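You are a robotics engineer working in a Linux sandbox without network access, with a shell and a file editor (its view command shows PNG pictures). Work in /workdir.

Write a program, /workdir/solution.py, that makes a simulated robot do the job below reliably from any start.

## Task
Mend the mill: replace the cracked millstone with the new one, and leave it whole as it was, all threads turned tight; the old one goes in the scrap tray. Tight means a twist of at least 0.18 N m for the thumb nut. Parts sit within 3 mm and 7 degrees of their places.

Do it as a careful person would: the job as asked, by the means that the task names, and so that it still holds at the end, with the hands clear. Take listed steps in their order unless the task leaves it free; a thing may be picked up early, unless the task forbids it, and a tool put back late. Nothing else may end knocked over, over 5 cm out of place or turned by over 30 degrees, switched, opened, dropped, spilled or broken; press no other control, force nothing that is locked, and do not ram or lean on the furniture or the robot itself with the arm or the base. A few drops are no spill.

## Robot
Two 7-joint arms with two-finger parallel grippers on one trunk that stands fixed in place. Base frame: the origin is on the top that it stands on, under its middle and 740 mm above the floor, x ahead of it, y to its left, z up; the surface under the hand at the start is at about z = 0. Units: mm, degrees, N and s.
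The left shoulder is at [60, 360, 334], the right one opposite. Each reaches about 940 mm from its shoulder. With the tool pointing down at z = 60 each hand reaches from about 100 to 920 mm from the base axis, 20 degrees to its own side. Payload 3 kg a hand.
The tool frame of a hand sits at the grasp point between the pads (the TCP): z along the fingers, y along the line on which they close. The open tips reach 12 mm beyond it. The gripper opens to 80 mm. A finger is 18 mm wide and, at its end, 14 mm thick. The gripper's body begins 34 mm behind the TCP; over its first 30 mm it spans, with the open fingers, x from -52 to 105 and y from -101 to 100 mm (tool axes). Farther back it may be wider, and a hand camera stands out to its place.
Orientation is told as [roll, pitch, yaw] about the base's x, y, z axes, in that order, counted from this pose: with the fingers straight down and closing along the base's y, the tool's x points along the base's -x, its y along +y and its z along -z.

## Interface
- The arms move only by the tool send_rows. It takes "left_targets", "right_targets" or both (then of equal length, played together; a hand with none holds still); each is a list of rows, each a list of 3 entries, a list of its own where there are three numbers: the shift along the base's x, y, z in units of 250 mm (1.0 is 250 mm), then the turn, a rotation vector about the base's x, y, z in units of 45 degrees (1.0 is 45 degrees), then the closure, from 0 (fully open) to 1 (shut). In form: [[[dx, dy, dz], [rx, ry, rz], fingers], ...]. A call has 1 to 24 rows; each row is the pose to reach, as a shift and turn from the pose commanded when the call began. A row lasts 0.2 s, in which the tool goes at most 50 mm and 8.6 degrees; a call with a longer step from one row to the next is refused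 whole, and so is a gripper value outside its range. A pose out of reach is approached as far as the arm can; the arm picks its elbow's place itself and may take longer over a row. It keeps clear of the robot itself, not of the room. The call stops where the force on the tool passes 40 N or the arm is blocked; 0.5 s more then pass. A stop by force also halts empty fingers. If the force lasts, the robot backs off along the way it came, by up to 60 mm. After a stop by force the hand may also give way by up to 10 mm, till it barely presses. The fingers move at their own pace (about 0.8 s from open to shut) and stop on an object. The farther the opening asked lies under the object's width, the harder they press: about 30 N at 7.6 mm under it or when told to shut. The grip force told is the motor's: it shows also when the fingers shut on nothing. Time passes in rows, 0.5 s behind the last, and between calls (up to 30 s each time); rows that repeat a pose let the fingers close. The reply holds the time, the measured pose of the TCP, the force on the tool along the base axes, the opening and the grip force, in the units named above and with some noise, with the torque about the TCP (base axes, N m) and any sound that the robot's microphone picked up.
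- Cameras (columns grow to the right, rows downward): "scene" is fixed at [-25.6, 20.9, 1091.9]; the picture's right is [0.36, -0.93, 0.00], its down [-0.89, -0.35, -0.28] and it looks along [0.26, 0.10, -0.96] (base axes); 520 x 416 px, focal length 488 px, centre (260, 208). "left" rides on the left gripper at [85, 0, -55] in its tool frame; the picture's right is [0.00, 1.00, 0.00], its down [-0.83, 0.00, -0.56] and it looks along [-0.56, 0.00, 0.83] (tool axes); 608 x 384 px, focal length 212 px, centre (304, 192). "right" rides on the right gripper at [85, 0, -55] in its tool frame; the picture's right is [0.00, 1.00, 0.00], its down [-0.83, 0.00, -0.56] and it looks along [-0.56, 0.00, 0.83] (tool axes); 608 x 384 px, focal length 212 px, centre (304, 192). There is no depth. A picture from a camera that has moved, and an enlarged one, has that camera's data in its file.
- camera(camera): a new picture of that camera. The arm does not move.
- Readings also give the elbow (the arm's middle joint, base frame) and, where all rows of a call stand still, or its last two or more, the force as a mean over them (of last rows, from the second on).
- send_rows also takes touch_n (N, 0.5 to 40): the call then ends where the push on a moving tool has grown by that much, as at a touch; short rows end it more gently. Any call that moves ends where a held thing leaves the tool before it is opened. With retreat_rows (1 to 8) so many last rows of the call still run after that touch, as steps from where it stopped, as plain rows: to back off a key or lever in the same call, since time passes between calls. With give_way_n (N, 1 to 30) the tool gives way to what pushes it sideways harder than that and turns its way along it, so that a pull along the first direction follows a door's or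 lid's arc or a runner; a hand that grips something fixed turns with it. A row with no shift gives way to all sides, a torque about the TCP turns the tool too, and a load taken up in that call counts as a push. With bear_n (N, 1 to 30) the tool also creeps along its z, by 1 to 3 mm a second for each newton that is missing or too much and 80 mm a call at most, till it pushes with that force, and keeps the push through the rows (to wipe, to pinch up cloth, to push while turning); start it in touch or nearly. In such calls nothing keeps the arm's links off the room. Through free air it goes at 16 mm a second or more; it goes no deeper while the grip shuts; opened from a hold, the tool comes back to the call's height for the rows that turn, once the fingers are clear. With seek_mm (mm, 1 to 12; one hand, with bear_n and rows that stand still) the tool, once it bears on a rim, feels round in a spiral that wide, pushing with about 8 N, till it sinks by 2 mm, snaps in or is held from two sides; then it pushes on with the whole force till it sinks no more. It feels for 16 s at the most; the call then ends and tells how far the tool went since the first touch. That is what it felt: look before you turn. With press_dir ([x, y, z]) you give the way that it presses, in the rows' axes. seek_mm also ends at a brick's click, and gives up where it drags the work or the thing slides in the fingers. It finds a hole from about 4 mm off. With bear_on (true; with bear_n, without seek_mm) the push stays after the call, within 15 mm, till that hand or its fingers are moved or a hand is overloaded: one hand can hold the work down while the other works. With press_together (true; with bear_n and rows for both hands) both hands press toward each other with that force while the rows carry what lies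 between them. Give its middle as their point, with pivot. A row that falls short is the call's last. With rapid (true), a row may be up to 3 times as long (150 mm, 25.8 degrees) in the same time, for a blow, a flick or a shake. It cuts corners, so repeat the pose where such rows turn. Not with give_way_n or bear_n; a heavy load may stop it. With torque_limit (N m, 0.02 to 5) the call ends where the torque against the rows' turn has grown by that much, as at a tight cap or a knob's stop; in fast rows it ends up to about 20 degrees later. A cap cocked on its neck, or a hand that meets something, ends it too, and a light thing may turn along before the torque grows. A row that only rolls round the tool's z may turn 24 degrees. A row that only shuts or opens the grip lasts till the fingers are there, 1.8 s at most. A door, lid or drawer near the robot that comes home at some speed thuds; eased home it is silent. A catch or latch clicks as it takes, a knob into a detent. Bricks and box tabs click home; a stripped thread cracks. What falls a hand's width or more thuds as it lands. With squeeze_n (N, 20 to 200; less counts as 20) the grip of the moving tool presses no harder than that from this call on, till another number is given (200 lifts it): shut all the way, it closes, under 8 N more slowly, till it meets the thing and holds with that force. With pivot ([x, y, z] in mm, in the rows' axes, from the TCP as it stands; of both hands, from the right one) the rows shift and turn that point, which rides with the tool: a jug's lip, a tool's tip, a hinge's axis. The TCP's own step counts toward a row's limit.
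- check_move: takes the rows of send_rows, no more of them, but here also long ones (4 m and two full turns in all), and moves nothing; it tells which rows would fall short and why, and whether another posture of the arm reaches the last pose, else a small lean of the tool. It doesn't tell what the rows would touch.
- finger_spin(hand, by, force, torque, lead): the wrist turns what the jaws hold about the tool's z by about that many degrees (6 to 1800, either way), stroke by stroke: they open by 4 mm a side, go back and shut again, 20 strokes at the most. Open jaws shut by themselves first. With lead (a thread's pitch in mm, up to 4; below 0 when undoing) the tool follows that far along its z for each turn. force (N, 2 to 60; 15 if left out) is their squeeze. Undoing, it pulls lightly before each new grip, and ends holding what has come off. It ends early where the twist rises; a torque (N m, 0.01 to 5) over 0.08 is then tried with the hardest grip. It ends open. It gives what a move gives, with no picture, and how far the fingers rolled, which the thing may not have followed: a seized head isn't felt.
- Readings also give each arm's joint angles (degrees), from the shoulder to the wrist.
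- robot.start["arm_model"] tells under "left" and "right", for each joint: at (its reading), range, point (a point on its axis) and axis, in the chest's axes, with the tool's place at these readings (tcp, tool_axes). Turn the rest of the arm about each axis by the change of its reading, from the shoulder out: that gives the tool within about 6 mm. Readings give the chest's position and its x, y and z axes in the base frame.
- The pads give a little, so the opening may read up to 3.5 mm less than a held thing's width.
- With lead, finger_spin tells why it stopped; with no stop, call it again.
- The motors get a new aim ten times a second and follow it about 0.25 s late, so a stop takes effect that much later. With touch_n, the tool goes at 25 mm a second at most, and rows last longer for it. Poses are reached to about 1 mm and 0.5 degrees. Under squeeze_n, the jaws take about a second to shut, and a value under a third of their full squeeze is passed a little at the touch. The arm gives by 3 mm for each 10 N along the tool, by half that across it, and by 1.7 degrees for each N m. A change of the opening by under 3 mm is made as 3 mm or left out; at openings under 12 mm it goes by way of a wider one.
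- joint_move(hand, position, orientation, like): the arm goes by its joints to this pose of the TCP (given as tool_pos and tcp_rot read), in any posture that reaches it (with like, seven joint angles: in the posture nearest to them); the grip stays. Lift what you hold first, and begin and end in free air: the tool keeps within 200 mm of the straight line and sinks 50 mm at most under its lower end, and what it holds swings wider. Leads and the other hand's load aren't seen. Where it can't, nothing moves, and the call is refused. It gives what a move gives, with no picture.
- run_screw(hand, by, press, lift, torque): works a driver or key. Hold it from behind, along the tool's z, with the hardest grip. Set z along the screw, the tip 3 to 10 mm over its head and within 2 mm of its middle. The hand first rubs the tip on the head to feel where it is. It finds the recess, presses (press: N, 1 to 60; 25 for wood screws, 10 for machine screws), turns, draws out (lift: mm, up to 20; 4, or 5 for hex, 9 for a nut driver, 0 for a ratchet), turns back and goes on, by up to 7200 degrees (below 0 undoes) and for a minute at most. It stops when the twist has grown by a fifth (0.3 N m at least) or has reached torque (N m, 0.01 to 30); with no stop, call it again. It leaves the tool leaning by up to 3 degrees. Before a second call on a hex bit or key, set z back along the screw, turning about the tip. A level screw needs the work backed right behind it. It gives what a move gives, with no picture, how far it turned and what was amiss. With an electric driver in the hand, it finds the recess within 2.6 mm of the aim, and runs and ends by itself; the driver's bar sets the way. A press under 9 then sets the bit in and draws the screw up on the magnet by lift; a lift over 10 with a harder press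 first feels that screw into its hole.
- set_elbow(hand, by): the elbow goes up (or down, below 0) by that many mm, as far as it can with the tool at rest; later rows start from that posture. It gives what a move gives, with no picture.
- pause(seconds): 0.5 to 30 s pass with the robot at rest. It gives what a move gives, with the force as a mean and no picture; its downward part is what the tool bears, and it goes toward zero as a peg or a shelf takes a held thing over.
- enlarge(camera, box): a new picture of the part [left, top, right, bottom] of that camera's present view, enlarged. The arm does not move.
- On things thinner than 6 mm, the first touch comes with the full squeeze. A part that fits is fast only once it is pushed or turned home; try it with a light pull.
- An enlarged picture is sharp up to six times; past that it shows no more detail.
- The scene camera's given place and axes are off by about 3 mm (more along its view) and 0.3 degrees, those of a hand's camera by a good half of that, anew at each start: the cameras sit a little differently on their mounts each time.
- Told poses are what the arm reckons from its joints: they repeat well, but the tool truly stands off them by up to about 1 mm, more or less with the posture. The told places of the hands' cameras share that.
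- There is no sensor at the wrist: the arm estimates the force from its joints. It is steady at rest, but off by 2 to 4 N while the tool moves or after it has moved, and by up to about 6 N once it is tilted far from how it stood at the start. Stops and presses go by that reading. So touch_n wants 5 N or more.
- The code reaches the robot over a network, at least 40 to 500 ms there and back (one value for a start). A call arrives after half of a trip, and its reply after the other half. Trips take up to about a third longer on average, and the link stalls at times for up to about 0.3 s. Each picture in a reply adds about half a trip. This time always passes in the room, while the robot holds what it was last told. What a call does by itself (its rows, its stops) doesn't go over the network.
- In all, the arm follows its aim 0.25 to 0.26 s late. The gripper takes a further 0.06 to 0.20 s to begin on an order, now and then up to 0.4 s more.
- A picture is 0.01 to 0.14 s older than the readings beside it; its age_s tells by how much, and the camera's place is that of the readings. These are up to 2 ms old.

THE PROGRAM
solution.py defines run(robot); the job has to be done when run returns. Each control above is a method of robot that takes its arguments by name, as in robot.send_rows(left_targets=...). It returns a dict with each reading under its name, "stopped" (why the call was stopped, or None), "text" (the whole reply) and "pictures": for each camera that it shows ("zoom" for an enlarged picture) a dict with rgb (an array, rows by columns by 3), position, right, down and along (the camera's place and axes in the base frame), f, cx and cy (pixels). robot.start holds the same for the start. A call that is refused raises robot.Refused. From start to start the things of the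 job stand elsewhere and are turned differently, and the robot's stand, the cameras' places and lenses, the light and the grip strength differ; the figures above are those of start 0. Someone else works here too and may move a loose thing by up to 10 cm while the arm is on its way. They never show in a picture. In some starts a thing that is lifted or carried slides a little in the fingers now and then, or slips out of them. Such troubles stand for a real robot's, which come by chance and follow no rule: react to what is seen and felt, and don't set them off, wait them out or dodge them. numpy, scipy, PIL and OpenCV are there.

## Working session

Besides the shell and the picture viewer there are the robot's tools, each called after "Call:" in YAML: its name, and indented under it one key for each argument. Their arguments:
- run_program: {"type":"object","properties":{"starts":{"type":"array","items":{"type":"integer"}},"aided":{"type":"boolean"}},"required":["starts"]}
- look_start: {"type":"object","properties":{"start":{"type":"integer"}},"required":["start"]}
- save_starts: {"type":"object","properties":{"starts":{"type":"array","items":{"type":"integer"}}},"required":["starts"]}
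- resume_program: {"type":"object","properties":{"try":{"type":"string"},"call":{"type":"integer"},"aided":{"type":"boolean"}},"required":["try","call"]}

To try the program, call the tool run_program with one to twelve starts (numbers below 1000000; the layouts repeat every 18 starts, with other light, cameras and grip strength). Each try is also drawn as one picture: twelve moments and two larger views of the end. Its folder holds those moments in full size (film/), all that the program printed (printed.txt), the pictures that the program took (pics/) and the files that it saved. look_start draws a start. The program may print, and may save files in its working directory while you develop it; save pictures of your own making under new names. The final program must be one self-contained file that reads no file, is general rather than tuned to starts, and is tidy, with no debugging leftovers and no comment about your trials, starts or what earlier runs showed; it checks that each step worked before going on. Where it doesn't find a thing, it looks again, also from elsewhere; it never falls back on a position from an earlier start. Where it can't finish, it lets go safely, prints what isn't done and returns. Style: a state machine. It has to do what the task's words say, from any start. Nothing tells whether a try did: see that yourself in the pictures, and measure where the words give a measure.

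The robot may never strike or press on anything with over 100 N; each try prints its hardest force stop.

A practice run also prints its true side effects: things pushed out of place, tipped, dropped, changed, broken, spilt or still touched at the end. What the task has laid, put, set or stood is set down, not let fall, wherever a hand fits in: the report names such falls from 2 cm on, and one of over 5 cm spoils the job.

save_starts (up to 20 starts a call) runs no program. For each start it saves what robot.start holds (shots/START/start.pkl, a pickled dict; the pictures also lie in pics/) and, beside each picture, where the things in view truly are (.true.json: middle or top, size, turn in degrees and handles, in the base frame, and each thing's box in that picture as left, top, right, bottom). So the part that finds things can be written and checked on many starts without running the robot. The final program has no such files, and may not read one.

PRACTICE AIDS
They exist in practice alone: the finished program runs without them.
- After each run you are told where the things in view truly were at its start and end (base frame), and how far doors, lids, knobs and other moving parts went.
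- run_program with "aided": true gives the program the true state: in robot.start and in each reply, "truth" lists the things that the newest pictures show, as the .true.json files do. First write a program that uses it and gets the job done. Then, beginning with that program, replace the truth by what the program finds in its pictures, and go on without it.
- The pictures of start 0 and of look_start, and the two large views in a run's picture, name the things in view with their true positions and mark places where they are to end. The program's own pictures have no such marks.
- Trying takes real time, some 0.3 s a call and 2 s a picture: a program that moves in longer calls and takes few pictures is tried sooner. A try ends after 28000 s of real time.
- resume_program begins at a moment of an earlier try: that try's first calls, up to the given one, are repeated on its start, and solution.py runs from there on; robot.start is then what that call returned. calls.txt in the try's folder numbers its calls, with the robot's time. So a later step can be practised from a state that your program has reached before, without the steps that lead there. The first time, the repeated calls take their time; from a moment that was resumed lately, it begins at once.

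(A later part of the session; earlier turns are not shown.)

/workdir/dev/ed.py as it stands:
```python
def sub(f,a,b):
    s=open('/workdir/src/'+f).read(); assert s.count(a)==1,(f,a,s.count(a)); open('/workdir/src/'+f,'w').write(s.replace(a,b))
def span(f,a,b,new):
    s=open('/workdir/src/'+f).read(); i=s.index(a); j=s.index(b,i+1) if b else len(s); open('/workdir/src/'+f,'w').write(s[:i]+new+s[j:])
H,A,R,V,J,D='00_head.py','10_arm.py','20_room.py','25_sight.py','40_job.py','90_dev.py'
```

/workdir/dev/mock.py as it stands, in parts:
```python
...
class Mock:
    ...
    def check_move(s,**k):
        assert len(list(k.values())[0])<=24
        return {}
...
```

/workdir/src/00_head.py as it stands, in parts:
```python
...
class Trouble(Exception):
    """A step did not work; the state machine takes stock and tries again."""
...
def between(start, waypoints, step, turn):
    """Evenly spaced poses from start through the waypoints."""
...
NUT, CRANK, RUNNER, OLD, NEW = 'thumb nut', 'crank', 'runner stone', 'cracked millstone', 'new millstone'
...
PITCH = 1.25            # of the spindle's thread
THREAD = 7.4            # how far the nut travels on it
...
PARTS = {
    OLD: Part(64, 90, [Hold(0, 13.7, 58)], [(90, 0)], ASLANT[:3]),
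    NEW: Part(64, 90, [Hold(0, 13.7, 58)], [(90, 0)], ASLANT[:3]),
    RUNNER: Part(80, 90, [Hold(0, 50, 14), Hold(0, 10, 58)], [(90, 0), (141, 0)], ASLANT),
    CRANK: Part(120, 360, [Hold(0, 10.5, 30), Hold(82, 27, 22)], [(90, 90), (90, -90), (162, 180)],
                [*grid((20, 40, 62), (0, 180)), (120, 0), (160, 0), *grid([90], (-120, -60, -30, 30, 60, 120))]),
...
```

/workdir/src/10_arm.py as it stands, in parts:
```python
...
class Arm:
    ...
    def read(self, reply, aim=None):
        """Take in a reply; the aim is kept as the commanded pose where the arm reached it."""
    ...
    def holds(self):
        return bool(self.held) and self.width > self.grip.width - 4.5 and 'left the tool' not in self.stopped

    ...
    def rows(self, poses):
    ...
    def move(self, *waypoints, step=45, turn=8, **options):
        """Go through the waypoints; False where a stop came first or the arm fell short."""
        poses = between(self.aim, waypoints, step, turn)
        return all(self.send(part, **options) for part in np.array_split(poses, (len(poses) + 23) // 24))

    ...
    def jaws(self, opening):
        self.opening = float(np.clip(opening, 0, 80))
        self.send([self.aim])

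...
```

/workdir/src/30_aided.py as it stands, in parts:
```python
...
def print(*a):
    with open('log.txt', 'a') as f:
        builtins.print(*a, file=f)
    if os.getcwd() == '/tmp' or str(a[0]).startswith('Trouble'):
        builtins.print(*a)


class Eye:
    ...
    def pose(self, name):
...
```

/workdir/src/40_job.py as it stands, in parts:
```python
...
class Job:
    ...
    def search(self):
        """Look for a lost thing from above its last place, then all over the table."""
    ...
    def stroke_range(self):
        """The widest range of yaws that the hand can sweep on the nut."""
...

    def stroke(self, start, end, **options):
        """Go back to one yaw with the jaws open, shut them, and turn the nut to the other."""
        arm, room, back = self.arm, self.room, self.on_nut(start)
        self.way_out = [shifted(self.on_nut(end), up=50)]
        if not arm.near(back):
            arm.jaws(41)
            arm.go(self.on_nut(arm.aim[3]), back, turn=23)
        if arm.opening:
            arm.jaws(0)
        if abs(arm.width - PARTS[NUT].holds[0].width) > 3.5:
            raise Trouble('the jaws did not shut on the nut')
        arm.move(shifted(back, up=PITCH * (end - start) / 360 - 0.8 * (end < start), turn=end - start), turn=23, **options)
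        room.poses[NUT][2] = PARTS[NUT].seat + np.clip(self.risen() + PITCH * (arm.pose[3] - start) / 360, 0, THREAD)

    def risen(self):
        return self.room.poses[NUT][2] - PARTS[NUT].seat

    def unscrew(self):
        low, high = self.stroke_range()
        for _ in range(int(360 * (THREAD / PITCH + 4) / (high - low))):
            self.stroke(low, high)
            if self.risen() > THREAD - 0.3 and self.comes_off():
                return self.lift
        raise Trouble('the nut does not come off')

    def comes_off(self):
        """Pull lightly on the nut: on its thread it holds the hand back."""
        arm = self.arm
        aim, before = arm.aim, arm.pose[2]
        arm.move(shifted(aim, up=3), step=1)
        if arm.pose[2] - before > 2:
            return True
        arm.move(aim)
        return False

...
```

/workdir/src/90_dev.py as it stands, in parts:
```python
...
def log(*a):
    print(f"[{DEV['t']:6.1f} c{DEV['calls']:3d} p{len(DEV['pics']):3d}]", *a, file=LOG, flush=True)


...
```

```bash
cd /workdir; PYTHONPATH=dev python - <<'E'
from ed import *
sub(J,'''    def unscrew(self):
        low, high = self.stroke_range()
        for _ in range(int(360 * (THREAD / PITCH + 4) / (high - low))):
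            self.stroke(low, high)
            if self.risen() > THREAD - 0.3 and self.comes_off():
                return self.lift
        raise Trouble('the nut does not come off')
''','''    def unscrew(self):
        """Turn the nut up its thread; one that has been off before may lie loose, and is pulled at before each stroke."""
        low, high = self.stroke_range()
        for _ in range(int(360 * (THREAD / PITCH + 5) / (high - low))):
            if (self.risen() > THREAD - 0.3 or NUT in self.room.handled) and self.comes_off():
                return self.lift
            self.stroke(low, high)
        raise Trouble('the nut does not come off')
''')
sub(J,'''        arm = self.arm
        aim, before = arm.aim, arm.pose[2]
''','''        arm = self.arm
        self.grasp_nut()
        aim, before = arm.aim, arm.pose[2]
''')
sub(J,'''        if arm.opening:
            arm.jaws(0)
        if abs(arm.width - PARTS[NUT].holds[0].width) > 3.5:
            raise Trouble('the jaws did not shut on the nut')
        arm.move(''','''        self.grasp_nut()
        arm.move(''')
sub(J,'''    def stroke(self, start, end, **options):''','''    def grasp_nut(self):
        if self.arm.opening:
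            self.arm.jaws(0)
        if abs(self.arm.width - PARTS[NUT].holds[0].width) > 3.5:
            raise Trouble('the jaws did not shut on the nut')

    def stroke(self, start, end, **options):''')
E
cat > src/probe3.py <<'E'

_hook = hook
def hook(job):
    _hook(job)
    job.MOST_STEPS = 2
    arm = job.arm
    def can_follow(waypoints):
        reply = arm.robot.check_move(**arm.rows(between(arm.aim, waypoints, 400, 45)))
        log('CHECK', arm.aim, [np.round(w).tolist() for w in waypoints], reply['text'][:700])
        return not any('fall short' in key for key in reply)
    arm.can_follow = can_follow
    log(job.robot.start['right_joint angles'], job.robot.start['right_elbow'], job.robot.start['text'])
    job.finish = lambda: None
E
cd dev; python mkresume.py 043_start124 162 fit probe3.py
```

```text
fit 162 {'part': 'runner stone', 'fitting': np.True_, 'studied': True, 'tight': False} ['mill', 'leaflet', 'thumb nut', 'crank', 'scrap tray', 'cracked millstone', 'new millstone'] []
```

Call:
resume_program:
  try: "043_start124"
  call: 228
  aided: true

```text
start 124: the program ran to its end; ended at 384 s after 10 calls; force stops 0; side effects: mill runner is still touched; picture: runs/045_start124/film.png
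truly, at the start (base frame, mm): new millstone middle [347.0, 50.0, 8.0], turned -95.0 degrees; runner stone middle [310.0, 150.0, 107.0], turned -90.0 degrees; mill crank middle [310.0, 111.0, 142.0], turned -90.0 degrees; thumb nut middle [310.0, 150.0, 145.0], turned -90.0 degrees; cracked millstone middle [310.0, 150.0, 72.0], turned -90.0 degrees; scrap tray top [201.0, -86.0, 4.0], turned -92.0 degrees; leaflet middle [545.0, 448.0, 133.0], turned -94.0 degrees; poppy seed mill middle [298.0, 150.0, 75.0], turned -90.0 degrees
truly, at the end (base frame, mm): new millstone middle [311.0, 151.0, 72.0], turned -75.0 degrees; runner stone middle [257.0, 314.0, 91.0], turned -54.0 degrees; cracked millstone middle [195.0, -89.0, 12.0], turned -166.0 degrees; scrap tray top [201.0, -86.0, 4.0], turned -92.0 degrees; poppy seed mill middle [300.0, 148.0, 75.0], turned -76.0 degrees; leaflet middle [545.0, 448.0, 133.0], turned -94.0 degrees; scrap tray middle [201.0, -86.0, 15.0], turned -92.0 degrees
done False t=383 pics 1 gap 0 ['383:fit:there is no clear way to the nex']
```

```bash
cd /workdir/runs/045_start124; cut -c1-900 log.txt
```

```text
[ 382.7 c  0 p  0] [54.9, 43.8, 23.9, 89.0, -23.4, 52.9, 51.6] [190.0, -117.0, 509.9] time: 382.7
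left_tool_pos: [-279.6, 699.1, 370.0]
left_tcp_rot: [-0.2, -0.1, 135.0]
left_contact_force: [0.3, -0.5, -0.1]
left_moment: [0.02, -0.05, -0.06]
left_width: 80.0
left_grip_force: 0.0
left_joint angles: [-125.9, -13.4, -8.6, 127.7, -1.9, 65.5, 1.5]
left_elbow: [47.0, 358.0, 660.0]
right_tool_pos: [254.1, 312.4, 124.2]
right_tcp_rot: [-2.1, -0.8, 35.9]
right_contact_force: [-0.3, -1.3, -2.6]
right_moment: [0.09, -0.1, -0.05]
right_width: 13.4
right_grip_force: 40.5
right_joint angles: [54.9, 43.8, 23.9, 89.0, -23.4, 52.9, 51.6]
right_elbow: [190.0, -117.0, 509.9]
right joints allow a turn about the tool's z of: [80.0, -280.0]
chest position: [-0.0, -0.1, 333.9]
chest axes: [[1.0, 0.0, 0.0], [0.0, 1.0, 0.0], [0.0, 0.0, 1.0]]
[ 382.7 c  1 p  1] FIT runner stone fitting
[ 382.7 c  2 p  1] CHECK [254.1 312.4 124.2  35.9  -0.8   0. ] [[254.0, 312.0, 240.0, 36.0, -1.0, 0.0], [312.0, 151.0, 240.0, 14.0, -0.0, 0.0], [312.0, 151.0, 222.0, 14.0, -0.0, 0.0], [312.0, 151.0, 134.0, 14.0, -0.0, 0.0]] right hand would fall short: row 1 (row 1: the arm would meet the other arm; short by 37.0 mm and 1.0 degrees; another posture of the arm reaches the last pose)
[ 382.7 c  3 p  1] CHECK [254.1 312.4 124.2  35.9  -0.8   0. ] [[254.0, 312.0, 240.0, 36.0, -1.0, 0.0], [312.0, 151.0, 240.0, 25.0, -0.0, 0.0], [312.0, 151.0, 240.0, 14.0, -0.0, 0.0], [312.0, 151.0, 222.0, 14.0, -0.0, 0.0], [312.0, 151.0, 134.0, 14.0, -0.0, 0.0]] right hand would fall short: row 1 (row 1: the arm would meet the other arm; short by 37.0 mm and 1.0 degrees; another posture of the arm reaches the last pose)
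[ 382.7 c  4 p  1] CHECK [254.1 312.4 124.2  35.9  -0.8   0. ] [[254.0, 312.0, 240.0, 36.0, -1.0, 0.0], [330.0, -38.0, 240.0, 25.0, -0.0, 0.0], [312.0, 151.0, 240.0, 14.0, -0.0, 0.0], [312.0, 151.0, 222.0, 14.0, -0.0, 0.0], [312.0, 151.0, 134.0, 14.0, -0.0, 0.0]] right hand would fall short: row 1 (row 1: the arm would meet the other arm; short by 37.0 mm and 1.0 degrees; another posture of the arm reaches the last pose)
[ 382.7 c  5 p  1] CHECK [254.1 312.4 124.2  35.9  -0.8   0. ] [[254.0, 312.0, 240.0, 36.0, -1.0, 0.0], [312.0, 151.0, 240.0, 104.0, -0.0, 0.0], [312.0, 151.0, 222.0, 104.0, -0.0, 0.0], [312.0, 151.0, 134.0, 104.0, -0.0, 0.0]] right hand would fall short: row 1, 2 (row 1: the arm would meet the other arm; short by 37.0 mm and 1.0 degrees; another posture of the arm reaches the last pose)
[ 382.7 c  6 p  1] CHECK [254.1 312.4 124.2  35.9  -0.8   0. ] [[254.0, 312.0, 240.0, 36.0, -1.0, 0.0], [312.0, 151.0, 240.0, 70.0, -0.0, 0.0], [312.0, 151.0, 240.0, 104.0, -0.0, 0.0], [312.0, 151.0, 222.0, 104.0, -0.0, 0.0], [312.0, 151.0, 134.0, 104.0, -0.0, 0.0]] right hand would fall short: row 1, 2 (row 1: the arm would meet the other arm; short by 37.0 mm and 1.0 degrees; another posture of the arm reaches the last pose)
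[ 382.7 c  7 p  1] CHECK [254.1 312.4 124.2  35.9  -0.8   0. ] [[254.0, 312.0, 240.0, 36.0, -1.0, 0.0], [330.0, -38.0, 240.0, 70.0, -0.0, 0.0], [312.0, 151.0, 240.0, 104.0, -0.0, 0.0], [312.0, 151.0, 222.0, 104.0, -0.0, 0.0], [312.0, 151.0, 134.0, 104.0, -0.0, 0.0]] right hand would fall short: row 1, 2 (row 1: the arm would meet the other arm; short by 37.0 mm and 1.0 degrees; another posture of the arm reaches the last pose)
[ 382.7 c  8 p  1] CHECK [254.1 312.4 124.2  35.9  -0.8   0. ] [[254.0, 312.0, 240.0, 36.0, -1.0, 0.0], [312.0, 151.0, 240.0, 194.0, -0.0, 0.0], [312.0, 151.0, 222.0, 194.0, -0.0, 0.0], [312.0, 151.0, 134.0, 194.0, -0.0, 0.0]] right hand would fall short: row 1, 2, 3, 4, 5, 6, 7 (row 1: the arm would meet the other arm; short by 37.0 mm and 1.0 degrees; another posture of the arm reaches the last pose)
[ 382.7 c  9 p  1] CHECK [254.1 312.4 124.2  35.9  -0.8   0. ] [[254.0, 312.0, 240.0, 36.0, -1.0, 0.0], [312.0, 151.0, 240.0, 115.0, -0.0, 0.0], [312.0, 151.0, 240.0, 194.0, -0.0, 0.0], [312.0, 151.0, 222.0, 194.0, -0.0, 0.0], [312.0, 151.0, 134.0, 194.0, -0.0, 0.0]] right hand would fall short: row 1, 2, 3 (row 1: the arm would meet the other arm; short by 37.0 mm and 1.0 degrees; another posture of the arm reaches the last pose)
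[ 382.7 c 10 p  1] CHECK [254.1 312.4 124.2  35.9  -0.8   0. ] [[254.0, 312.0, 240.0, 36.0, -1.0, 0.0], [330.0, -38.0, 240.0, 115.0, -0.0, 0.0], [312.0, 151.0, 240.0, 194.0, -0.0, 0.0], [312.0, 151.0, 222.0, 194.0, -0.0, 0.0], [312.0, 151.0, 134.0, 194.0, -0.0, 0.0]] right hand would fall short: row 1, 2 (row 1: the arm would meet the other arm; short by 37.0 mm and 1.0 degrees; another posture of the arm reaches the last pose)
[ 382.7 c 10 p  1]    travel of 4 () None 0.6s
[ 382.7 c 10 p  1] TROUBLE there is no clear way to the next step
[ 382.7 c 10 p  1] END done False
```

```bash
cd /workdir/runs; grep -c "no clear way" 02[5-9]*/log.txt 03*/log.txt 04*/log.txt 2>/dev/null | grep -v ":0"; python - <<'E'
import glob,re,numpy as np
P=[]
for f in sorted(glob.glob('/workdir/runs/0[34]*/log.txt')):
    L=open(f).read().split('\n')
    for i,l in enumerate(L):
        if 'SET_ASIDE' in l:
            for m in L[i+1:i+4]:
                g=re.search(r'travel of \d+ \(\) cost \S+ \[(.*?)\]',m)
                if g:
                    p=np.array(g[1].split(),float); c0=int(re.search(r' c *(\d+)',l)[1]); c1=int(re.search(r' c *(\d+)',m)[1])
                    P.append((round(np.hypot(p[0]-60,p[1]-360)),c1-c0,f.split('/')[3],l.split('SET_ASIDE')[1][:8],p[:4].round().tolist())); break
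P.sort()
for p in P[:25]: print(p)
print(len(P),[p for p in P if p[1]>5])
E
```

```text
025_start65/log.txt:13
025_start67/log.txt:16
043_start124/log.txt:1
045_start124/log.txt:1
(166, 3, '040_start121', ' cracked', [100.0, 199.0, 25.0, 153.0])
(188, 2, '030_start129', ' crank ', [226.0, 273.0, 16.0, 30.0])
(203, 2, '031_start155', ' new mil', [158.0, 182.0, 19.0, 6.0])
(204, 2, '043_start124', ' runner ', [258.0, 312.0, 55.0, 124.0])
(205, 2, '030_start111', ' crank f', [186.0, 199.0, 16.0, 0.0])
(205, 2, '030_start118', ' crank f', [187.0, 199.0, 15.0, 0.0])
(205, 2, '030_start129', ' crank f', [186.0, 198.0, 14.0, 0.0])
(205, 2, '030_start136', ' crank f', [187.0, 199.0, 15.0, -0.0])
(205, 2, '040_start129', ' crank f', [186.0, 198.0, 15.0, 0.0])
(206, 2, '031_start147', ' crank f', [189.0, 200.0, 14.0, -0.0])
(217, 3, '031_start155', ' runner ', [187.0, 184.0, 61.0, 178.0])
(220, 2, '030_start139', ' crank ', [141.0, 155.0, 16.0, 63.0])
(224, 2, '031_start144', ' crank ', [141.0, 151.0, 18.0, 116.0])
(224, 2, '031_start156', ' crank ', [250.0, 242.0, 21.0, 209.0])
(227, 3, '034_start156', ' crank ', [197.0, 179.0, 78.0, 59.0])
(237, 32, '043_start124', ' runner ', [294.0, 321.0, 54.0, 34.0])
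(240, 2, '040_start138', ' new mil', [177.0, 151.0, 27.0, 177.0])
(257, 2, '040_start123', ' new mil', [115.0, 109.0, 19.0, 64.0])
(257, 4, '030_start141', ' new mil', [115.0, 109.0, 19.0, 214.0])
(258, 2, '043_start124', ' thumb n', [144.0, 116.0, 18.0, 154.0])
(259, 2, '031_start146', ' thumb n', [144.0, 115.0, 17.0, 154.0])
(263, 2, '030_start129', ' runner ', [306.0, 267.0, 56.0, 30.0])
(263, 2, '040_start129', ' runner ', [306.0, 267.0, 55.0, 30.0])
(264, 2, '030_start111', ' runner ', [308.0, 269.0, 54.0, 30.0])
(264, 2, '031_start147', ' runner ', [308.0, 269.0, 55.0, 30.0])
146 [(237, 32, '043_start124', ' runner ', [294.0, 321.0, 54.0, 34.0])]
```

```bash
cd /workdir/dev; grep -n "DROP\|TROUBLE\|SEARCH\|FIT \|SCREW" ../runs/040_start123/log.txt | cut -c1-150 | head -40
```

```text
27:[  51.5 c 25 p  9] UNSCREW thumb nut fitting
46:[ 156.2 c 81 p 14] DROP crank [466.1  79.6  79.9 123.2   3.6   0. ]
47:[ 158.8 c 83 p 14] TROUBLE the crank slipped out of the fingers
49:[ 161.6 c 86 p 14] SEARCH crank 
96:[ 265.3 c150 p 31] FIT new millstone fitting
97:[ 268.1 c152 p 31] DROP new millstone [187.5 124.4 173.5  69.3  44.9   0. ]
98:[ 271.2 c154 p 31] TROUBLE the new millstone slipped out of the fingers
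100:[ 273.8 c157 p 31] SEARCH new millstone 
124:[ 319.6 c188 p 40] FIT new millstone fitting
135:[ 347.7 c206 p 45] FIT runner stone fitting
146:[ 374.4 c223 p 50] FIT crank fitting
157:[ 397.9 c241 p 55] FIT thumb nut fitting
160:[ 403.5 c245 p 56] DROP thumb nut [311.3 150.1 179.9 105.8  -1.2   0. ]
161:[ 405.9 c247 p 56] TROUBLE the thumb nut slipped out of the fingers
163:[ 408.3 c250 p 56] SEARCH thumb nut 
```

```bash
cd /workdir/dev; python mkresume.py 040_start123 250
```

```text
decide 250 {'part': 'thumb nut', 'fitting': False, 'studied': True, 'tight': False} ['mill', 'leaflet', 'scrap tray', 'cracked millstone', 'new millstone', 'runner stone', 'crank'] ['thumb nut']
```

Call:
resume_program:
  try: "040_start123"
  call: 250
  aided: true

```text
start 123: the program ran to its end; ended at 562 s after 57 calls; force stops 0; side effects: none; picture: runs/046_start123/film.png
truly, at the start (base frame, mm): new millstone middle [218.0, 188.0, 8.0], turned -91.0 degrees; runner stone middle [310.0, 150.0, 107.0], turned -90.0 degrees; mill crank middle [310.0, 111.0, 142.0], turned -90.0 degrees; thumb nut middle [310.0, 150.0, 145.0], turned -90.0 degrees; cracked millstone middle [310.0, 150.0, 72.0], turned -90.0 degrees; scrap tray top [194.0, -96.0, 4.0], turned -127.0 degrees; leaflet middle [440.0, 484.0, 133.0], turned -105.0 degrees
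truly, at the end (base frame, mm): new millstone middle [310.0, 150.0, 72.0], turned -91.0 degrees; runner stone middle [310.0, 150.0, 106.0], turned -90.0 degrees; mill crank middle [310.0, 111.0, 142.0], turned -90.0 degrees; thumb nut middle [310.0, 150.0, 145.0], turned -120.0 degrees; cracked millstone middle [197.0, -97.0, 12.0], turned -158.0 degrees; scrap tray top [194.0, -96.0, 4.0], turned -127.0 degrees; scrap tray middle [194.0, -96.0, 15.0], turned -127.0 degrees
done True t=561 pics 9 gap 553 []
```

```bash
cd /workdir/dev; cut -c1-170 ../runs/040_start128/log.txt | sed -n 28,48p; python mkresume.py 040_start128 70
```

```text
[  60.6 c 31 p  9]    elbow gap 498 [ 230.  -248.2  589. ] [  15.5   27.6   49.2  122.1  -30.7   43.2 -164.7]
[ 126.0 c 60 p  9]    comes off True 7.400000000000006
[ 126.0 c 60 p  9] LIFT thumb nut fitting
[ 128.5 c 63 p 10]    in_fingers thumb nut 0.33 [  0.    0.   17.  109.1   0.   30. ] -> [ -0.2  -0.1  16.3 109.2  -0.9  30. ] ERR [1.1 0.7 0.1] yaw -0.0 truetilt 0 0.2s
[ 128.5 c 63 p 10] SET_ASIDE thumb nut fitting
[ 131.7 c 65 p 10] DROP thumb nut [269.1 140.9 181.4 225.5   0.    0. ]
[ 134.3 c 67 p 10] TROUBLE the thumb nut slipped out of the fingers
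[ 134.3 c 67 p 10] RECOVER thumb nut fitting
[ 137.0 c 70 p 10] SEARCH thumb nut 
[ 140.2 c 72 p 10]    travel of 211 () cost -2 [237.  116.4 250.  217.4  34.    0. ] NoneType 0.3s
[ 140.2 c 73 p 11]    sweep thumb nut [0.06] [307.7 149.4 125.1  -0.   -0.   -0. ] ERR [34.7 22.4 75.1] yaw -0.0 truetilt 0 0.1s
[ 140.2 c 73 p 11]    sweep thumb nut [0.08, 0.06, 0.06, 0.06, 0.06, 0.02] [ 293.8 -164.9   13.6  181.7   91.6   -0. ] ERR [  20.8 -291.9  -36.4] yaw -0.3 truetilt 0 2.8s
[ 140.2 c 73 p 11]    sweep thumb nut [0.55, 0.54, 0.53, 0.52, 0.25, 0.07] [266.2 125.6  58.1  12.2  21.4   0. ] ERR [-6.8 -1.4  8.1] yaw 0.2 truetilt 0 5.8s
[ 140.2 c 74 p 12]    sweep thumb nut [0.61, 0.61, 0.61, 0.61, 0.6, 0.43, 0.43, 0.42, 0.37, 0.36, 0.36, 0.35, 0.35, 0.35, 0.35, 0.34, 0.34, 0.33, 0.33, 0.31] [272.9 127.9
[ 140.2 c 74 p 12]    identify thumb nut 0.54 [272.6 127.8  62.4 304.4   0.3   0. ] ERR [-0.4  0.8 12.4] yaw 0.4 truetilt 0 4.0s
[ 140.2 c 74 p 12]    hunt thumb nut 0.54 [272.6 127.8  62.4 304.4   0.3   0. ] ERR [-0.4  0.8 12.4] yaw 0.4 truetilt 0 12.9s
[ 140.2 c 74 p 12] APPROACH thumb nut 
[ 140.2 c 74 p 12]    travel of 17 (7,) None 0.0s
[ 140.2 c 74 p 12]    travel of 102 (7,) None 0.2s
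[ 159.6 c 76 p 12]    travel of 192 (7,) cost 125 [270.4 126.4  83.5 210.   40.    0. ] Pinch 0.4s
[ 159.6 c 77 p 13]    check thumb nut 0.53 [271.5 126.3  58.8 304.4   0.    0. ] ERR [-1.5 -0.7  8.8] yaw 0.4 truetilt 0 0.3s
decide 70 {'part': 'thumb nut', 'fitting': False, 'studied': True, 'tight': False} ['mill', 'cracked millstone', 'runner stone', 'leaflet', 'scrap tray', 'new millstone', 'crank'] ['thumb nut']
```

Call:
resume_program:
  try: "040_start128"
  call: 70
  aided: true

```text
start 128: the program ran to its end; ended at 551 s after 230 calls; force stops 0; side effects: none; picture: runs/047_start128/film.png
truly, at the start (base frame, mm): new millstone middle [349.0, 362.0, 8.0], turned -109.0 degrees; runner stone middle [310.0, 150.0, 107.0], turned -90.0 degrees; mill crank middle [310.0, 111.0, 142.0], turned -90.0 degrees; thumb nut middle [310.0, 150.0, 145.0], turned -90.0 degrees; scrap tray top [156.0, -96.0, 4.0], turned -104.0 degrees; leaflet middle [576.0, 378.0, 133.0], turned -79.0 degrees
truly, at the end (base frame, mm): new millstone middle [310.0, 150.0, 72.0], turned 179.0 degrees; runner stone middle [310.0, 150.0, 106.0], turned -90.0 degrees; mill crank middle [309.0, 111.0, 142.0], turned -91.0 degrees; thumb nut middle [310.0, 150.0, 145.0], turned 4.0 degrees; cracked millstone middle [155.0, -97.0, 12.0], turned 119.0 degrees; scrap tray top [156.0, -96.0, 4.0], turned -104.0 degrees; scrap tray middle [156.0, -96.0, 15.0], turned -104.0 degrees; poppy seed mill middle [298.0, 150.0, 75.0], turned -90.0 degrees
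done True t=550 pics 53 gap 421 ['289:approach:the fingers did not get dow']
```

```bash
cd /workdir/dev; cut -c1-200 ../runs/047_start128/log.txt | grep -v "elbow gap" | sed -n 1,100p
```

```text
[ 137.0 c  1 p  1] SEARCH thumb nut 
[ 140.0 c  3 p  1]    travel of 211 () cost -2 [237.  116.4 250.  217.4  34.    0. ] NoneType 0.3s
[ 140.0 c  4 p  2]    sweep thumb nut [0.06] [307.9 149.4 125.   -0.   -0.   -0. ] ERR [34.9 22.4 75. ] yaw -0.0 truetilt 0 0.2s
[ 140.0 c  4 p  2]    sweep thumb nut [0.09, 0.09, 0.08, 0.07, 0.07, 0.02] [ 291.  -164.5   13.6  179.5   92.8    0. ] ERR [  18.  -291.5  -36.4] yaw 0.5 truetilt 0 3.6s
[ 140.0 c  4 p  2]    sweep thumb nut [0.56, 0.55, 0.54, 0.54, 0.51, 0.08] [271.6 124.2  56.6  69.6   8.5   0. ] ERR [-1.4 -2.8  6.6] yaw -0.4 truetilt 0 6.6s
[ 140.0 c  5 p  3]    sweep thumb nut [0.63, 0.61, 0.61, 0.61, 0.59, 0.56, 0.46, 0.43, 0.37, 0.36, 0.36, 0.35, 0.35, 0.34, 0.34, 0.33, 0.33, 0.33, 0.32, 0.29] [273.  127.8  61.2 242.1   0.3   0. ] ERR
[ 140.0 c  5 p  3]    identify thumb nut 0.63 [273.  127.8  61.2 242.1   0.3   0. ] ERR [ 0.   0.8 11.2] yaw 0.1 truetilt 0 4.1s
[ 140.0 c  5 p  3]    hunt thumb nut 0.63 [273.  127.8  61.2 242.1   0.3   0. ] ERR [ 0.   0.8 11.2] yaw 0.1 truetilt 0 14.8s
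[ 140.0 c  5 p  3] APPROACH thumb nut 
[ 140.0 c  5 p  3]    travel of 0 (7,) None 0.0s
[ 140.0 c  5 p  3]    travel of 0 (7,) None 0.0s
[ 140.0 c  5 p  3]    travel of 0 (7,) None 0.0s
[ 140.0 c  5 p  3]    travel of 0 (2,) None 0.0s
[ 140.0 c  5 p  3]    travel of 0 (2,) None 0.0s
[ 140.0 c  5 p  3]    travel of 0 (2,) None 0.0s
[ 140.0 c  5 p  3]    travel of 0 (-1,) None 0.0s
[ 140.0 c  5 p  3]    travel of 0 (-1,) None 0.0s
[ 140.0 c  5 p  3]    travel of 0 (-1,) None 0.0s
[ 140.0 c  5 p  3] APPROACH crank 
[ 162.1 c  7 p  3]    travel of 5 (7,) cost 6 [310.2 149.8 134.5  89.9   0.    0. ] Grip 0.1s
[ 162.1 c  8 p  4]    check crank 0.54 [310.4 149.5 121.5 -90.3   2.2   0. ] ERR [0.4 0.5 3.5] yaw -0.3 truetilt 3 0.3s
[ 165.7 c 10 p  4] LIFT crank fitting
[ 169.5 c 13 p  5]    in_fingers crank 0.63 [  0.    0.   14.5 180.    0.   30. ] -> [   0.2   -0.    14.8 -179.7    4.4   30. ] ERR [0.1 2.5 1.3] yaw 0.3 truetilt 3 0.2s
[ 169.5 c 13 p  5] SET_ASIDE crank fitting
[ 173.7 c 15 p  5]    travel of 600 () cost 36 [395.1   2.8  14.8  93.9   4.4   0. ] Grip 0.9s
[ 176.9 c 17 p  5]    stop send_rows stopped in row 6 (right hand): the force on the tool changed by as much as was asked; the commanded pose now l [395.2   3.5  14. ] 29.3
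[ 180.3 c 21 p  6]    check crank 0.54 [394.6   1.8  -0.  273.4   0.   -0. ] ERR [ 0.3 -0.1 -0. ] yaw -0.6 truetilt 0 0.2s
[ 180.3 c 21 p  6] APPROACH thumb nut fitting
[ 180.3 c 21 p  6]    travel of 0 (7,) None 0.0s
[ 180.3 c 21 p  6]    travel of 0 (7,) None 0.0s
[ 180.3 c 21 p  6]    travel of 0 (7,) None 0.0s
[ 180.3 c 21 p  6]    travel of 0 (2,) None 0.0s
[ 180.3 c 21 p  6]    travel of 0 (2,) None 0.0s
[ 180.3 c 21 p  6]    travel of 0 (2,) None 0.0s
[ 180.3 c 21 p  6]    travel of 0 (-1,) None 0.0s
[ 180.3 c 21 p  6]    travel of 0 (-1,) None 0.0s
[ 180.3 c 21 p  6]    travel of 0 (-1,) None 0.0s
[ 180.3 c 21 p  6] APPROACH runner stone fitting
[ 184.8 c 23 p  6]    travel of 4 (7,) cost 0 [310.2 149.8 134.   89.9   0.    0. ] Grip 0.1s
[ 184.8 c 24 p  7]    check runner stone 0.68 [309.6 149.8  80.7 -90.1   0.   -0.2] ERR [-0.4 -0.2  0.2] yaw -0.3 truetilt 0 0.3s
[ 189.5 c 27 p  7] LIFT runner stone fitting
[ 193.2 c 30 p  8]    in_fingers runner stone 0.57 [  0.   0.  54. 180.   0.  14.] -> [ -0.6   0.   54.1 179.4   0.4  14. ] ERR [-0.1  0.1 -0. ] yaw -1.0 truetilt 0 0.3s
[ 193.2 c 30 p  8] SET_ASIDE runner stone fitting
[ 198.5 c 32 p  8]    travel of 600 () cost 49 [155.4  80.4  54.1 153.9   0.4   0. ] Grip 0.9s
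[ 201.5 c 34 p  8]    stop send_rows stopped in row 6 (right hand): the force on the tool changed by as much as was asked; the commanded pose now l [155.5  80.5  54.1] 13.9
[ 203.8 c 37 p  9]    check runner stone 0.70 [155.4  80.   -0.  333.6   0.   -1.3] ERR [ 0.4 -0.  -0.5] yaw -1.7 truetilt 0 0.3s
[ 203.8 c 37 p  9] APPROACH thumb nut fitting
[ 203.8 c 37 p  9]    travel of 36 (7,) None 0.0s
[ 203.8 c 37 p  9]    travel of 216 (7,) None 0.3s
[ 211.1 c 40 p  9]    travel of 384 (7,) cost 124 [270.8 126.4  82.3 210.   40.    0. ] Pinch 0.6s
[ 211.1 c 41 p 10]    check thumb nut 0.58 [272.9 126.9  48.  242.1  -0.   -0. ] ERR [-0.1 -0.1 -2. ] yaw 0.1 truetilt 0 0.3s
[ 211.1 c 42 p 11]    check thumb nut 0.61 [272.9 127.   48.  242.1  -0.   -0. ] ERR [-0.1 -0.  -2. ] yaw 0.1 truetilt 0 0.3s
[ 211.1 c 42 p 11] APPROACH thumb nut 
[ 211.1 c 42 p 11]    travel of 36 (7,) None 0.1s
[ 211.1 c 42 p 11]    travel of 216 (7,) None 0.3s
[ 211.1 c 42 p 11]    travel of 384 (7,) None 0.5s
[ 211.1 c 42 p 11]    travel of 36 (2,) None 0.1s
[ 211.1 c 42 p 11]    travel of 216 (2,) None 0.3s
[ 216.9 c 44 p 11]    travel of 384 (2,) cost 146 [275.9 128.7  69.1 210.   40.    0. ] Pinch 0.5s
[ 216.9 c 45 p 12]    check thumb nut 0.57 [272.6 127.   48.  242.1  -0.   -0. ] ERR [-0.4  0.  -2. ] yaw 0.1 truetilt 0 0.3s
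[ 221.1 c 48 p 13]    check thumb nut 0.43 [272.6 126.5  48.  242.1  -0.   -0. ] ERR [-0.4 -0.5 -2. ] yaw 0.1 truetilt 0 0.3s
[ 221.1 c 48 p 13] LIFT thumb nut 
[ 224.8 c 50 p 13] SET_ASIDE thumb nut 
[ 234.9 c 53 p 13]    travel of 600 () cost 61 [289.4 -17.6  21.1 -28.2  40.    0. ] Pinch 1.0s
[ 238.1 c 55 p 13]    stop send_rows stopped in row 7 (right hand): the force on the tool changed by as much as was asked; the commanded pose now l [289.6 -17.1  18.9] 29.1
[ 240.6 c 58 p 14]    check thumb nut 0.46 [292.6 -19.    0.    3.9  -0.    0. ] ERR [-0.4 -0.   0. ] yaw -0.1 truetilt 0 0.3s
[ 240.6 c 58 p 14] STUDY_MILL thumb nut 
[ 243.8 c 60 p 14]    travel of 9 () cost 1 [310.2 149.8 215.  -16.1   0.    0. ] NoneType 0.1s
[ 248.6 c 63 p 15]    travel of 9 () cost 6 [310.2 149.8 215.   93.9  35.    0. ] NoneType 0.1s
[ 252.3 c 66 p 16]    travel of 9 () cost 4 [310.2 149.8 215.  163.9   0.    0. ] NoneType 0.1s
[ 252.3 c 67 p 17]    calibrate [310.1 149.9   0.  -90.6   0.   -0. ] [ 1.   1.  -2.6 -0.1  0.1  0. ] ERR [ 0.1 -0.1  0. ] yaw -0.6 truetilt 0 0.4s
[ 252.3 c 68 p 18]    check cracked millstone 0.63 [309.9 150.2  62.6 -90.   -0.   -0.1] ERR [-0.1  0.2 -1.4] yaw -0.1 truetilt 0 0.3s
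[ 252.3 c 68 p 18] APPROACH cracked millstone 
[ 257.0 c 70 p 18]    travel of 36 (7,) cost 48 [307.5 150.9  80.5 160.   45.    0. ] Grip 0.1s
[ 257.0 c 71 p 19]    check cracked millstone 0.69 [310.2 149.6  62.4 -90.6   0.    1.1] ERR [ 0.2 -0.4 -1.6] yaw 0.5 truetilt 0 0.3s
[ 261.0 c 73 p 19] LIFT cracked millstone fitting
[ 265.7 c 76 p 20]    in_fingers cracked millstone 0.63 [  2.8   0.   16.5 109.4  45.   58. ] -> [  3.4  -0.2  18.4 108.1  45.4  58. ] ERR [ 0.  -0.7 -1.8] yaw 1.8 truetilt 1 0.2s
[ 265.7 c 76 p 20] SCRAP cracked millstone fitting
[ 272.6 c 78 p 20]    travel of 960 () cost 72 [154.8 -96.8  30.   15.7  30.4   0. ] Grip 1.1s
[ 272.6 c 79 p 21]    check scrap tray 0.62 [157.1 -96.   -0.   76.1  -0.    0. ] ERR [ 1.1  0.  -0. ] yaw 0.1 truetilt 0 0.2s
[ 278.1 c 82 p 21]    stop send_rows stopped in row 7 (right hand): the force on the tool changed by as much as was asked; the commanded pose now l [157.  -96.2  22.3] 56.6
[ 280.3 c 85 p 22]    check cracked millstone 0.66 [154.8 -97.    4.  123.8  -0.   -4.6] ERR [-0.2 -0.  -0. ] yaw 0.2 truetilt 0 0.2s
[ 280.3 c 86 p 23]    check cracked millstone 0.66 [154.9 -97.    4.  119.2  -0.   -0.2] ERR [-0.1 -0.  -0. ] yaw 0.1 truetilt 0 0.2s
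[ 280.3 c 86 p 23] APPROACH new millstone fitting
[ 285.8 c 88 p 23]    travel of 72 (7,) cost 43 [350.9 362.1  16.5 -40.   45.    0. ] Grip 0.1s
[ 285.8 c 89 p 24]    check new millstone 0.67 [349.3 361.9  -0.  -18.9   0.   -0.1] ERR [ 0.3 -0.1 -0. ] yaw 0.1 truetilt 0 0.2s
[ 289.2 c 91 p 24]    stop send_rows stopped in row 6 (right hand): the force on the tool changed by as much as was asked; the commanded pose now l [351.4 360.3  30.5] 79.6
[ 289.2 c 91 p 24] TROUBLE the fingers did not get down to the new millstone
[ 289.2 c 91 p 24] RECOVER new millstone fitting
[ 291.7 c 94 p 24] APPROACH new millstone 
[ 304.1 c103 p 24]    travel of 72 (7,) cost 63 [346.8 360.5  16.5 210.   45.    0. ] Grip 0.4s
[ 304.1 c104 p 25]    check new millstone 0.02 [363.2 367.9  -0.  -18.9  -0.  -12.3] ERR [-46.8 -34.1  -0. ] yaw -7.2 truetilt 0 0.1s
[ 304.1 c105 p 26]    sweep new millstone [] [] [] 0.1s
[ 304.1 c105 p 26]    sweep new millstone [0.7, 0.28, 0.09, 0.09, 0.08, 0.06] [409.7 402.   -0.   -0.    0.  -22.5] ERR [-0.3  0.  -0. ] yaw 1.5 truetilt 0 0.4s
[ 304.1 c106 p 27]    identify new millstone 0.69 [409.8 402.   -0.  -22.5  -0.   -0.4] ERR [-0.2 -0.  -0. ] yaw 1.1 truetilt 0 0.1s
[ 304.1 c106 p 27]    hunt new millstone 0.69 [409.8 402.   -0.  -22.5  -0.   -0.4] ERR [-0.2 -0.  -0. ] yaw 1.1 truetilt 0 0.6s
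[ 304.1 c107 p 28]    check new millstone 0.69 [409.8 402.   -0.  -22.9  -0.   -0.1] ERR [-0.2 -0.  -0. ] yaw 1.1 truetilt 0 0.2s
[ 304.1 c107 p 28] APPROACH new millstone fitting
[ 309.1 c110 p 28]    travel of 60 (7,) cost 52 [407.1 401.   16.5 200.   45.    0. ] Grip 0.1s
[ 309.1 c111 p 29]    check new millstone 0.68 [410.  402.   -0.  -22.9  -0.   -0.2] ERR [ 0. -0. -0.] yaw 0.8 truetilt 0 0.1s
```

```bash
cd /workdir/dev; grep -v "elbow gap" ../runs/040_start129/log.txt | cut -c1-170 | grep -n "DROP\|TROUBLE\|SEARCH\|APPROACH\|LIFT\|STUDY\|calibrate" | sed -n 1,50p; python mkresume.py 040_start129 130
```

```text
15:[  15.3 c 11 p  5] STUDY_MILL None 
20:[  47.6 c 20 p  8]    calibrate [ 324.5   98.5    0.  -135.7    0.    -0. ] [-0.1 -0.6 -1.5 -0.2 -0.   0.3] ERR [-1. -1.  0.] yaw -0.7 truetilt 0 0.6s
21:[  47.6 c 20 p  8] APPROACH thumb nut 
31:[ 133.0 c 62 p 11] LIFT thumb nut fitting
37:[ 146.8 c 72 p 13] APPROACH crank fitting
40:[ 156.9 c 77 p 14] LIFT crank fitting
46:[ 171.2 c 87 p 16] APPROACH runner stone fitting
49:[ 178.8 c 92 p 17] LIFT runner stone fitting
53:[ 188.6 c 98 p 18] DROP runner stone [306.1 267.3  96.6  30.2   0.1   0. ]
54:[ 191.1 c100 p 18] TROUBLE the runner stone slipped out of the fingers
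56:[ 193.7 c103 p 18] SEARCH runner stone 
63:[ 197.2 c107 p 20] APPROACH cracked millstone 
66:[ 213.8 c113 p 21] LIFT cracked millstone fitting
69:[ 223.7 c119 p 22] DROP cracked millstone [306.5  71.2 189.2  32.3  40.7   0. ]
70:[ 226.8 c121 p 22] TROUBLE the cracked millstone slipped out of the fingers
72:[ 229.6 c124 p 22] SEARCH cracked millstone 
84:[ 232.0 c130 p 26] APPROACH cracked millstone 
93:[ 262.7 c136 p 28] LIFT cracked millstone 
95:[ 266.3 c138 p 28] TROUBLE the cracked millstone slipped out of the fingers
97:[ 270.5 c141 p 28] SEARCH cracked millstone 
109:[ 273.4 c147 p 32] APPROACH cracked millstone 
115:[ 300.4 c153 p 34] LIFT cracked millstone 
120:[ 317.1 c163 p 35] APPROACH cracked millstone 
124:[ 324.9 c170 p 37] LIFT cracked millstone fitting
132:[ 343.4 c184 p 41] APPROACH new millstone fitting
137:[ 355.3 c191 p 43] LIFT new millstone 
143:[ 374.3 c204 p 45] APPROACH new millstone 
147:[ 382.6 c211 p 47] LIFT new millstone fitting
168:[ 434.1 c230 p 53] TROUBLE the new millstone does not go home
174:[ 446.1 c239 p 54] STUDY_MILL new millstone 
178:[ 460.9 c248 p 57]    calibrate [ 322.9   95.1    0.  -135.7    0.    -0. ] [ 1.5 -0.9 -1.6  0.1  0.1  0.1] ERR [3.8 5.6 0. ] yaw -12.7 truetilt 0 0.4s
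179:[ 460.9 c248 p 57] APPROACH new millstone 
183:[ 468.2 c254 p 59] LIFT new millstone fitting
202:[ 533.7 c273 p 65] TROUBLE the new millstone does not go home
208:[ 546.4 c282 p 66] STUDY_MILL new millstone 
212:[ 562.9 c292 p 69]    calibrate [ 320.9   91.7    0.  -137.4    0.    -0. ] [-0.1 -0.9 -0.5  0.1  0.  -0. ] ERR [1.9 2.2 0. ] yaw -14.4 truetilt 0 0.4s
213:[ 562.9 c292 p 69] APPROACH new millstone 
217:[ 570.2 c298 p 71] LIFT new millstone fitting
234:[ 649.5 c319 p 77] TROUBLE the new millstone does not go home
240:[ 664.4 c328 p 78] STUDY_MILL new millstone 
244:[ 678.1 c337 p 81]    calibrate [ 318.2   88.8    0.  -139.5    0.    -0. ] [ 0.1 -0.8 -1.4 -0.1  0.   0.1] ERR [-0.8 -0.7  0. ] yaw -16.5 truetilt 0 0.4s
245:[ 678.1 c337 p 81] APPROACH new millstone 
249:[ 685.4 c343 p 83] LIFT new millstone fitting
266:[ 779.0 c365 p 89] TROUBLE the new millstone does not go home
272:[ 792.0 c374 p 90] STUDY_MILL new millstone 
276:[ 807.2 c384 p 93]    calibrate [ 318.1   88.7    0.  -139.2    0.    -0. ] [ 0.  -0.4 -1.4 -0.2  0.   0.2] ERR [-1.  -0.8  0. ] yaw -16.2 truetilt 0 0.4s
277:[ 807.2 c384 p 93] APPROACH new millstone 
281:[ 814.6 c390 p 95] LIFT new millstone fitting
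298:[ 909.2 c411 p101] TROUBLE the new millstone does not go home
304:[ 924.1 c421 p102] STUDY_MILL new millstone 
decide 130 {'part': 'cracked millstone', 'fitting': False, 'studied': True, 'tight': False} ['mill', 'leaflet', 'scrap tray', 'new millstone', 'thumb nut', 'crank', 'runner stone', 'cracked millstone'] []
```

Call:
resume_program:
  try: "040_start129"
  call: 130
  aided: true

```text
start 129: the program ran to its end; ended at 932 s after 289 calls; force stops 0; side effects: cracked bed stone was dropped, not set down; picture: runs/048_start129/film.png
truly, at the start (base frame, mm): new millstone middle [436.0, 79.0, 8.0], turned -119.0 degrees; runner stone middle [325.0, 99.0, 107.0], turned -135.0 degrees; mill crank middle [298.0, 71.0, 142.0], turned -135.0 degrees; thumb nut middle [325.0, 99.0, 145.0], turned -135.0 degrees; cracked millstone middle [325.0, 99.0, 72.0], turned -135.0 degrees; scrap tray top [251.0, -70.0, 4.0], turned -147.0 degrees; leaflet middle [672.0, 251.0, 133.0], turned -122.0 degrees
truly, at the end (base frame, mm): new millstone middle [436.0, 79.0, 8.0], turned -119.0 degrees; runner stone middle [307.0, 268.0, 27.0], turned -150.0 degrees; mill crank middle [146.0, 199.0, 22.0], turned -179.0 degrees; thumb nut middle [124.0, 99.0, 11.0], turned -95.0 degrees; cracked millstone middle [302.0, 68.0, 66.0], turned -112.0 degrees; scrap tray top [251.0, -70.0, 4.0], turned -147.0 degrees; poppy seed mill middle [317.0, 108.0, 75.0], turned -135.0 degrees; scrap tray middle [251.0, -70.0, 15.0], turned -147.0 degrees
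Not done: the new millstone is not on the mill; the runner stone is not on the mill; the crank is not on the mill; the thumb nut is not on the mill; the nut is not tight; the cracked millstone is not in the tray.  Last trouble: the fingers cannot get at the cracked millstone.
done False t=932 pics 155 gap 167 ['244:approach:the fingers cannot get at t', '250:approach:the fingers cannot get at t', '294:approach:the fingers cannot get at t', '417:lift:the jaws did not shut on the cr', '673:approach:the fingers cannot get at t', '701:approach:the fingers cannot get at t']
```

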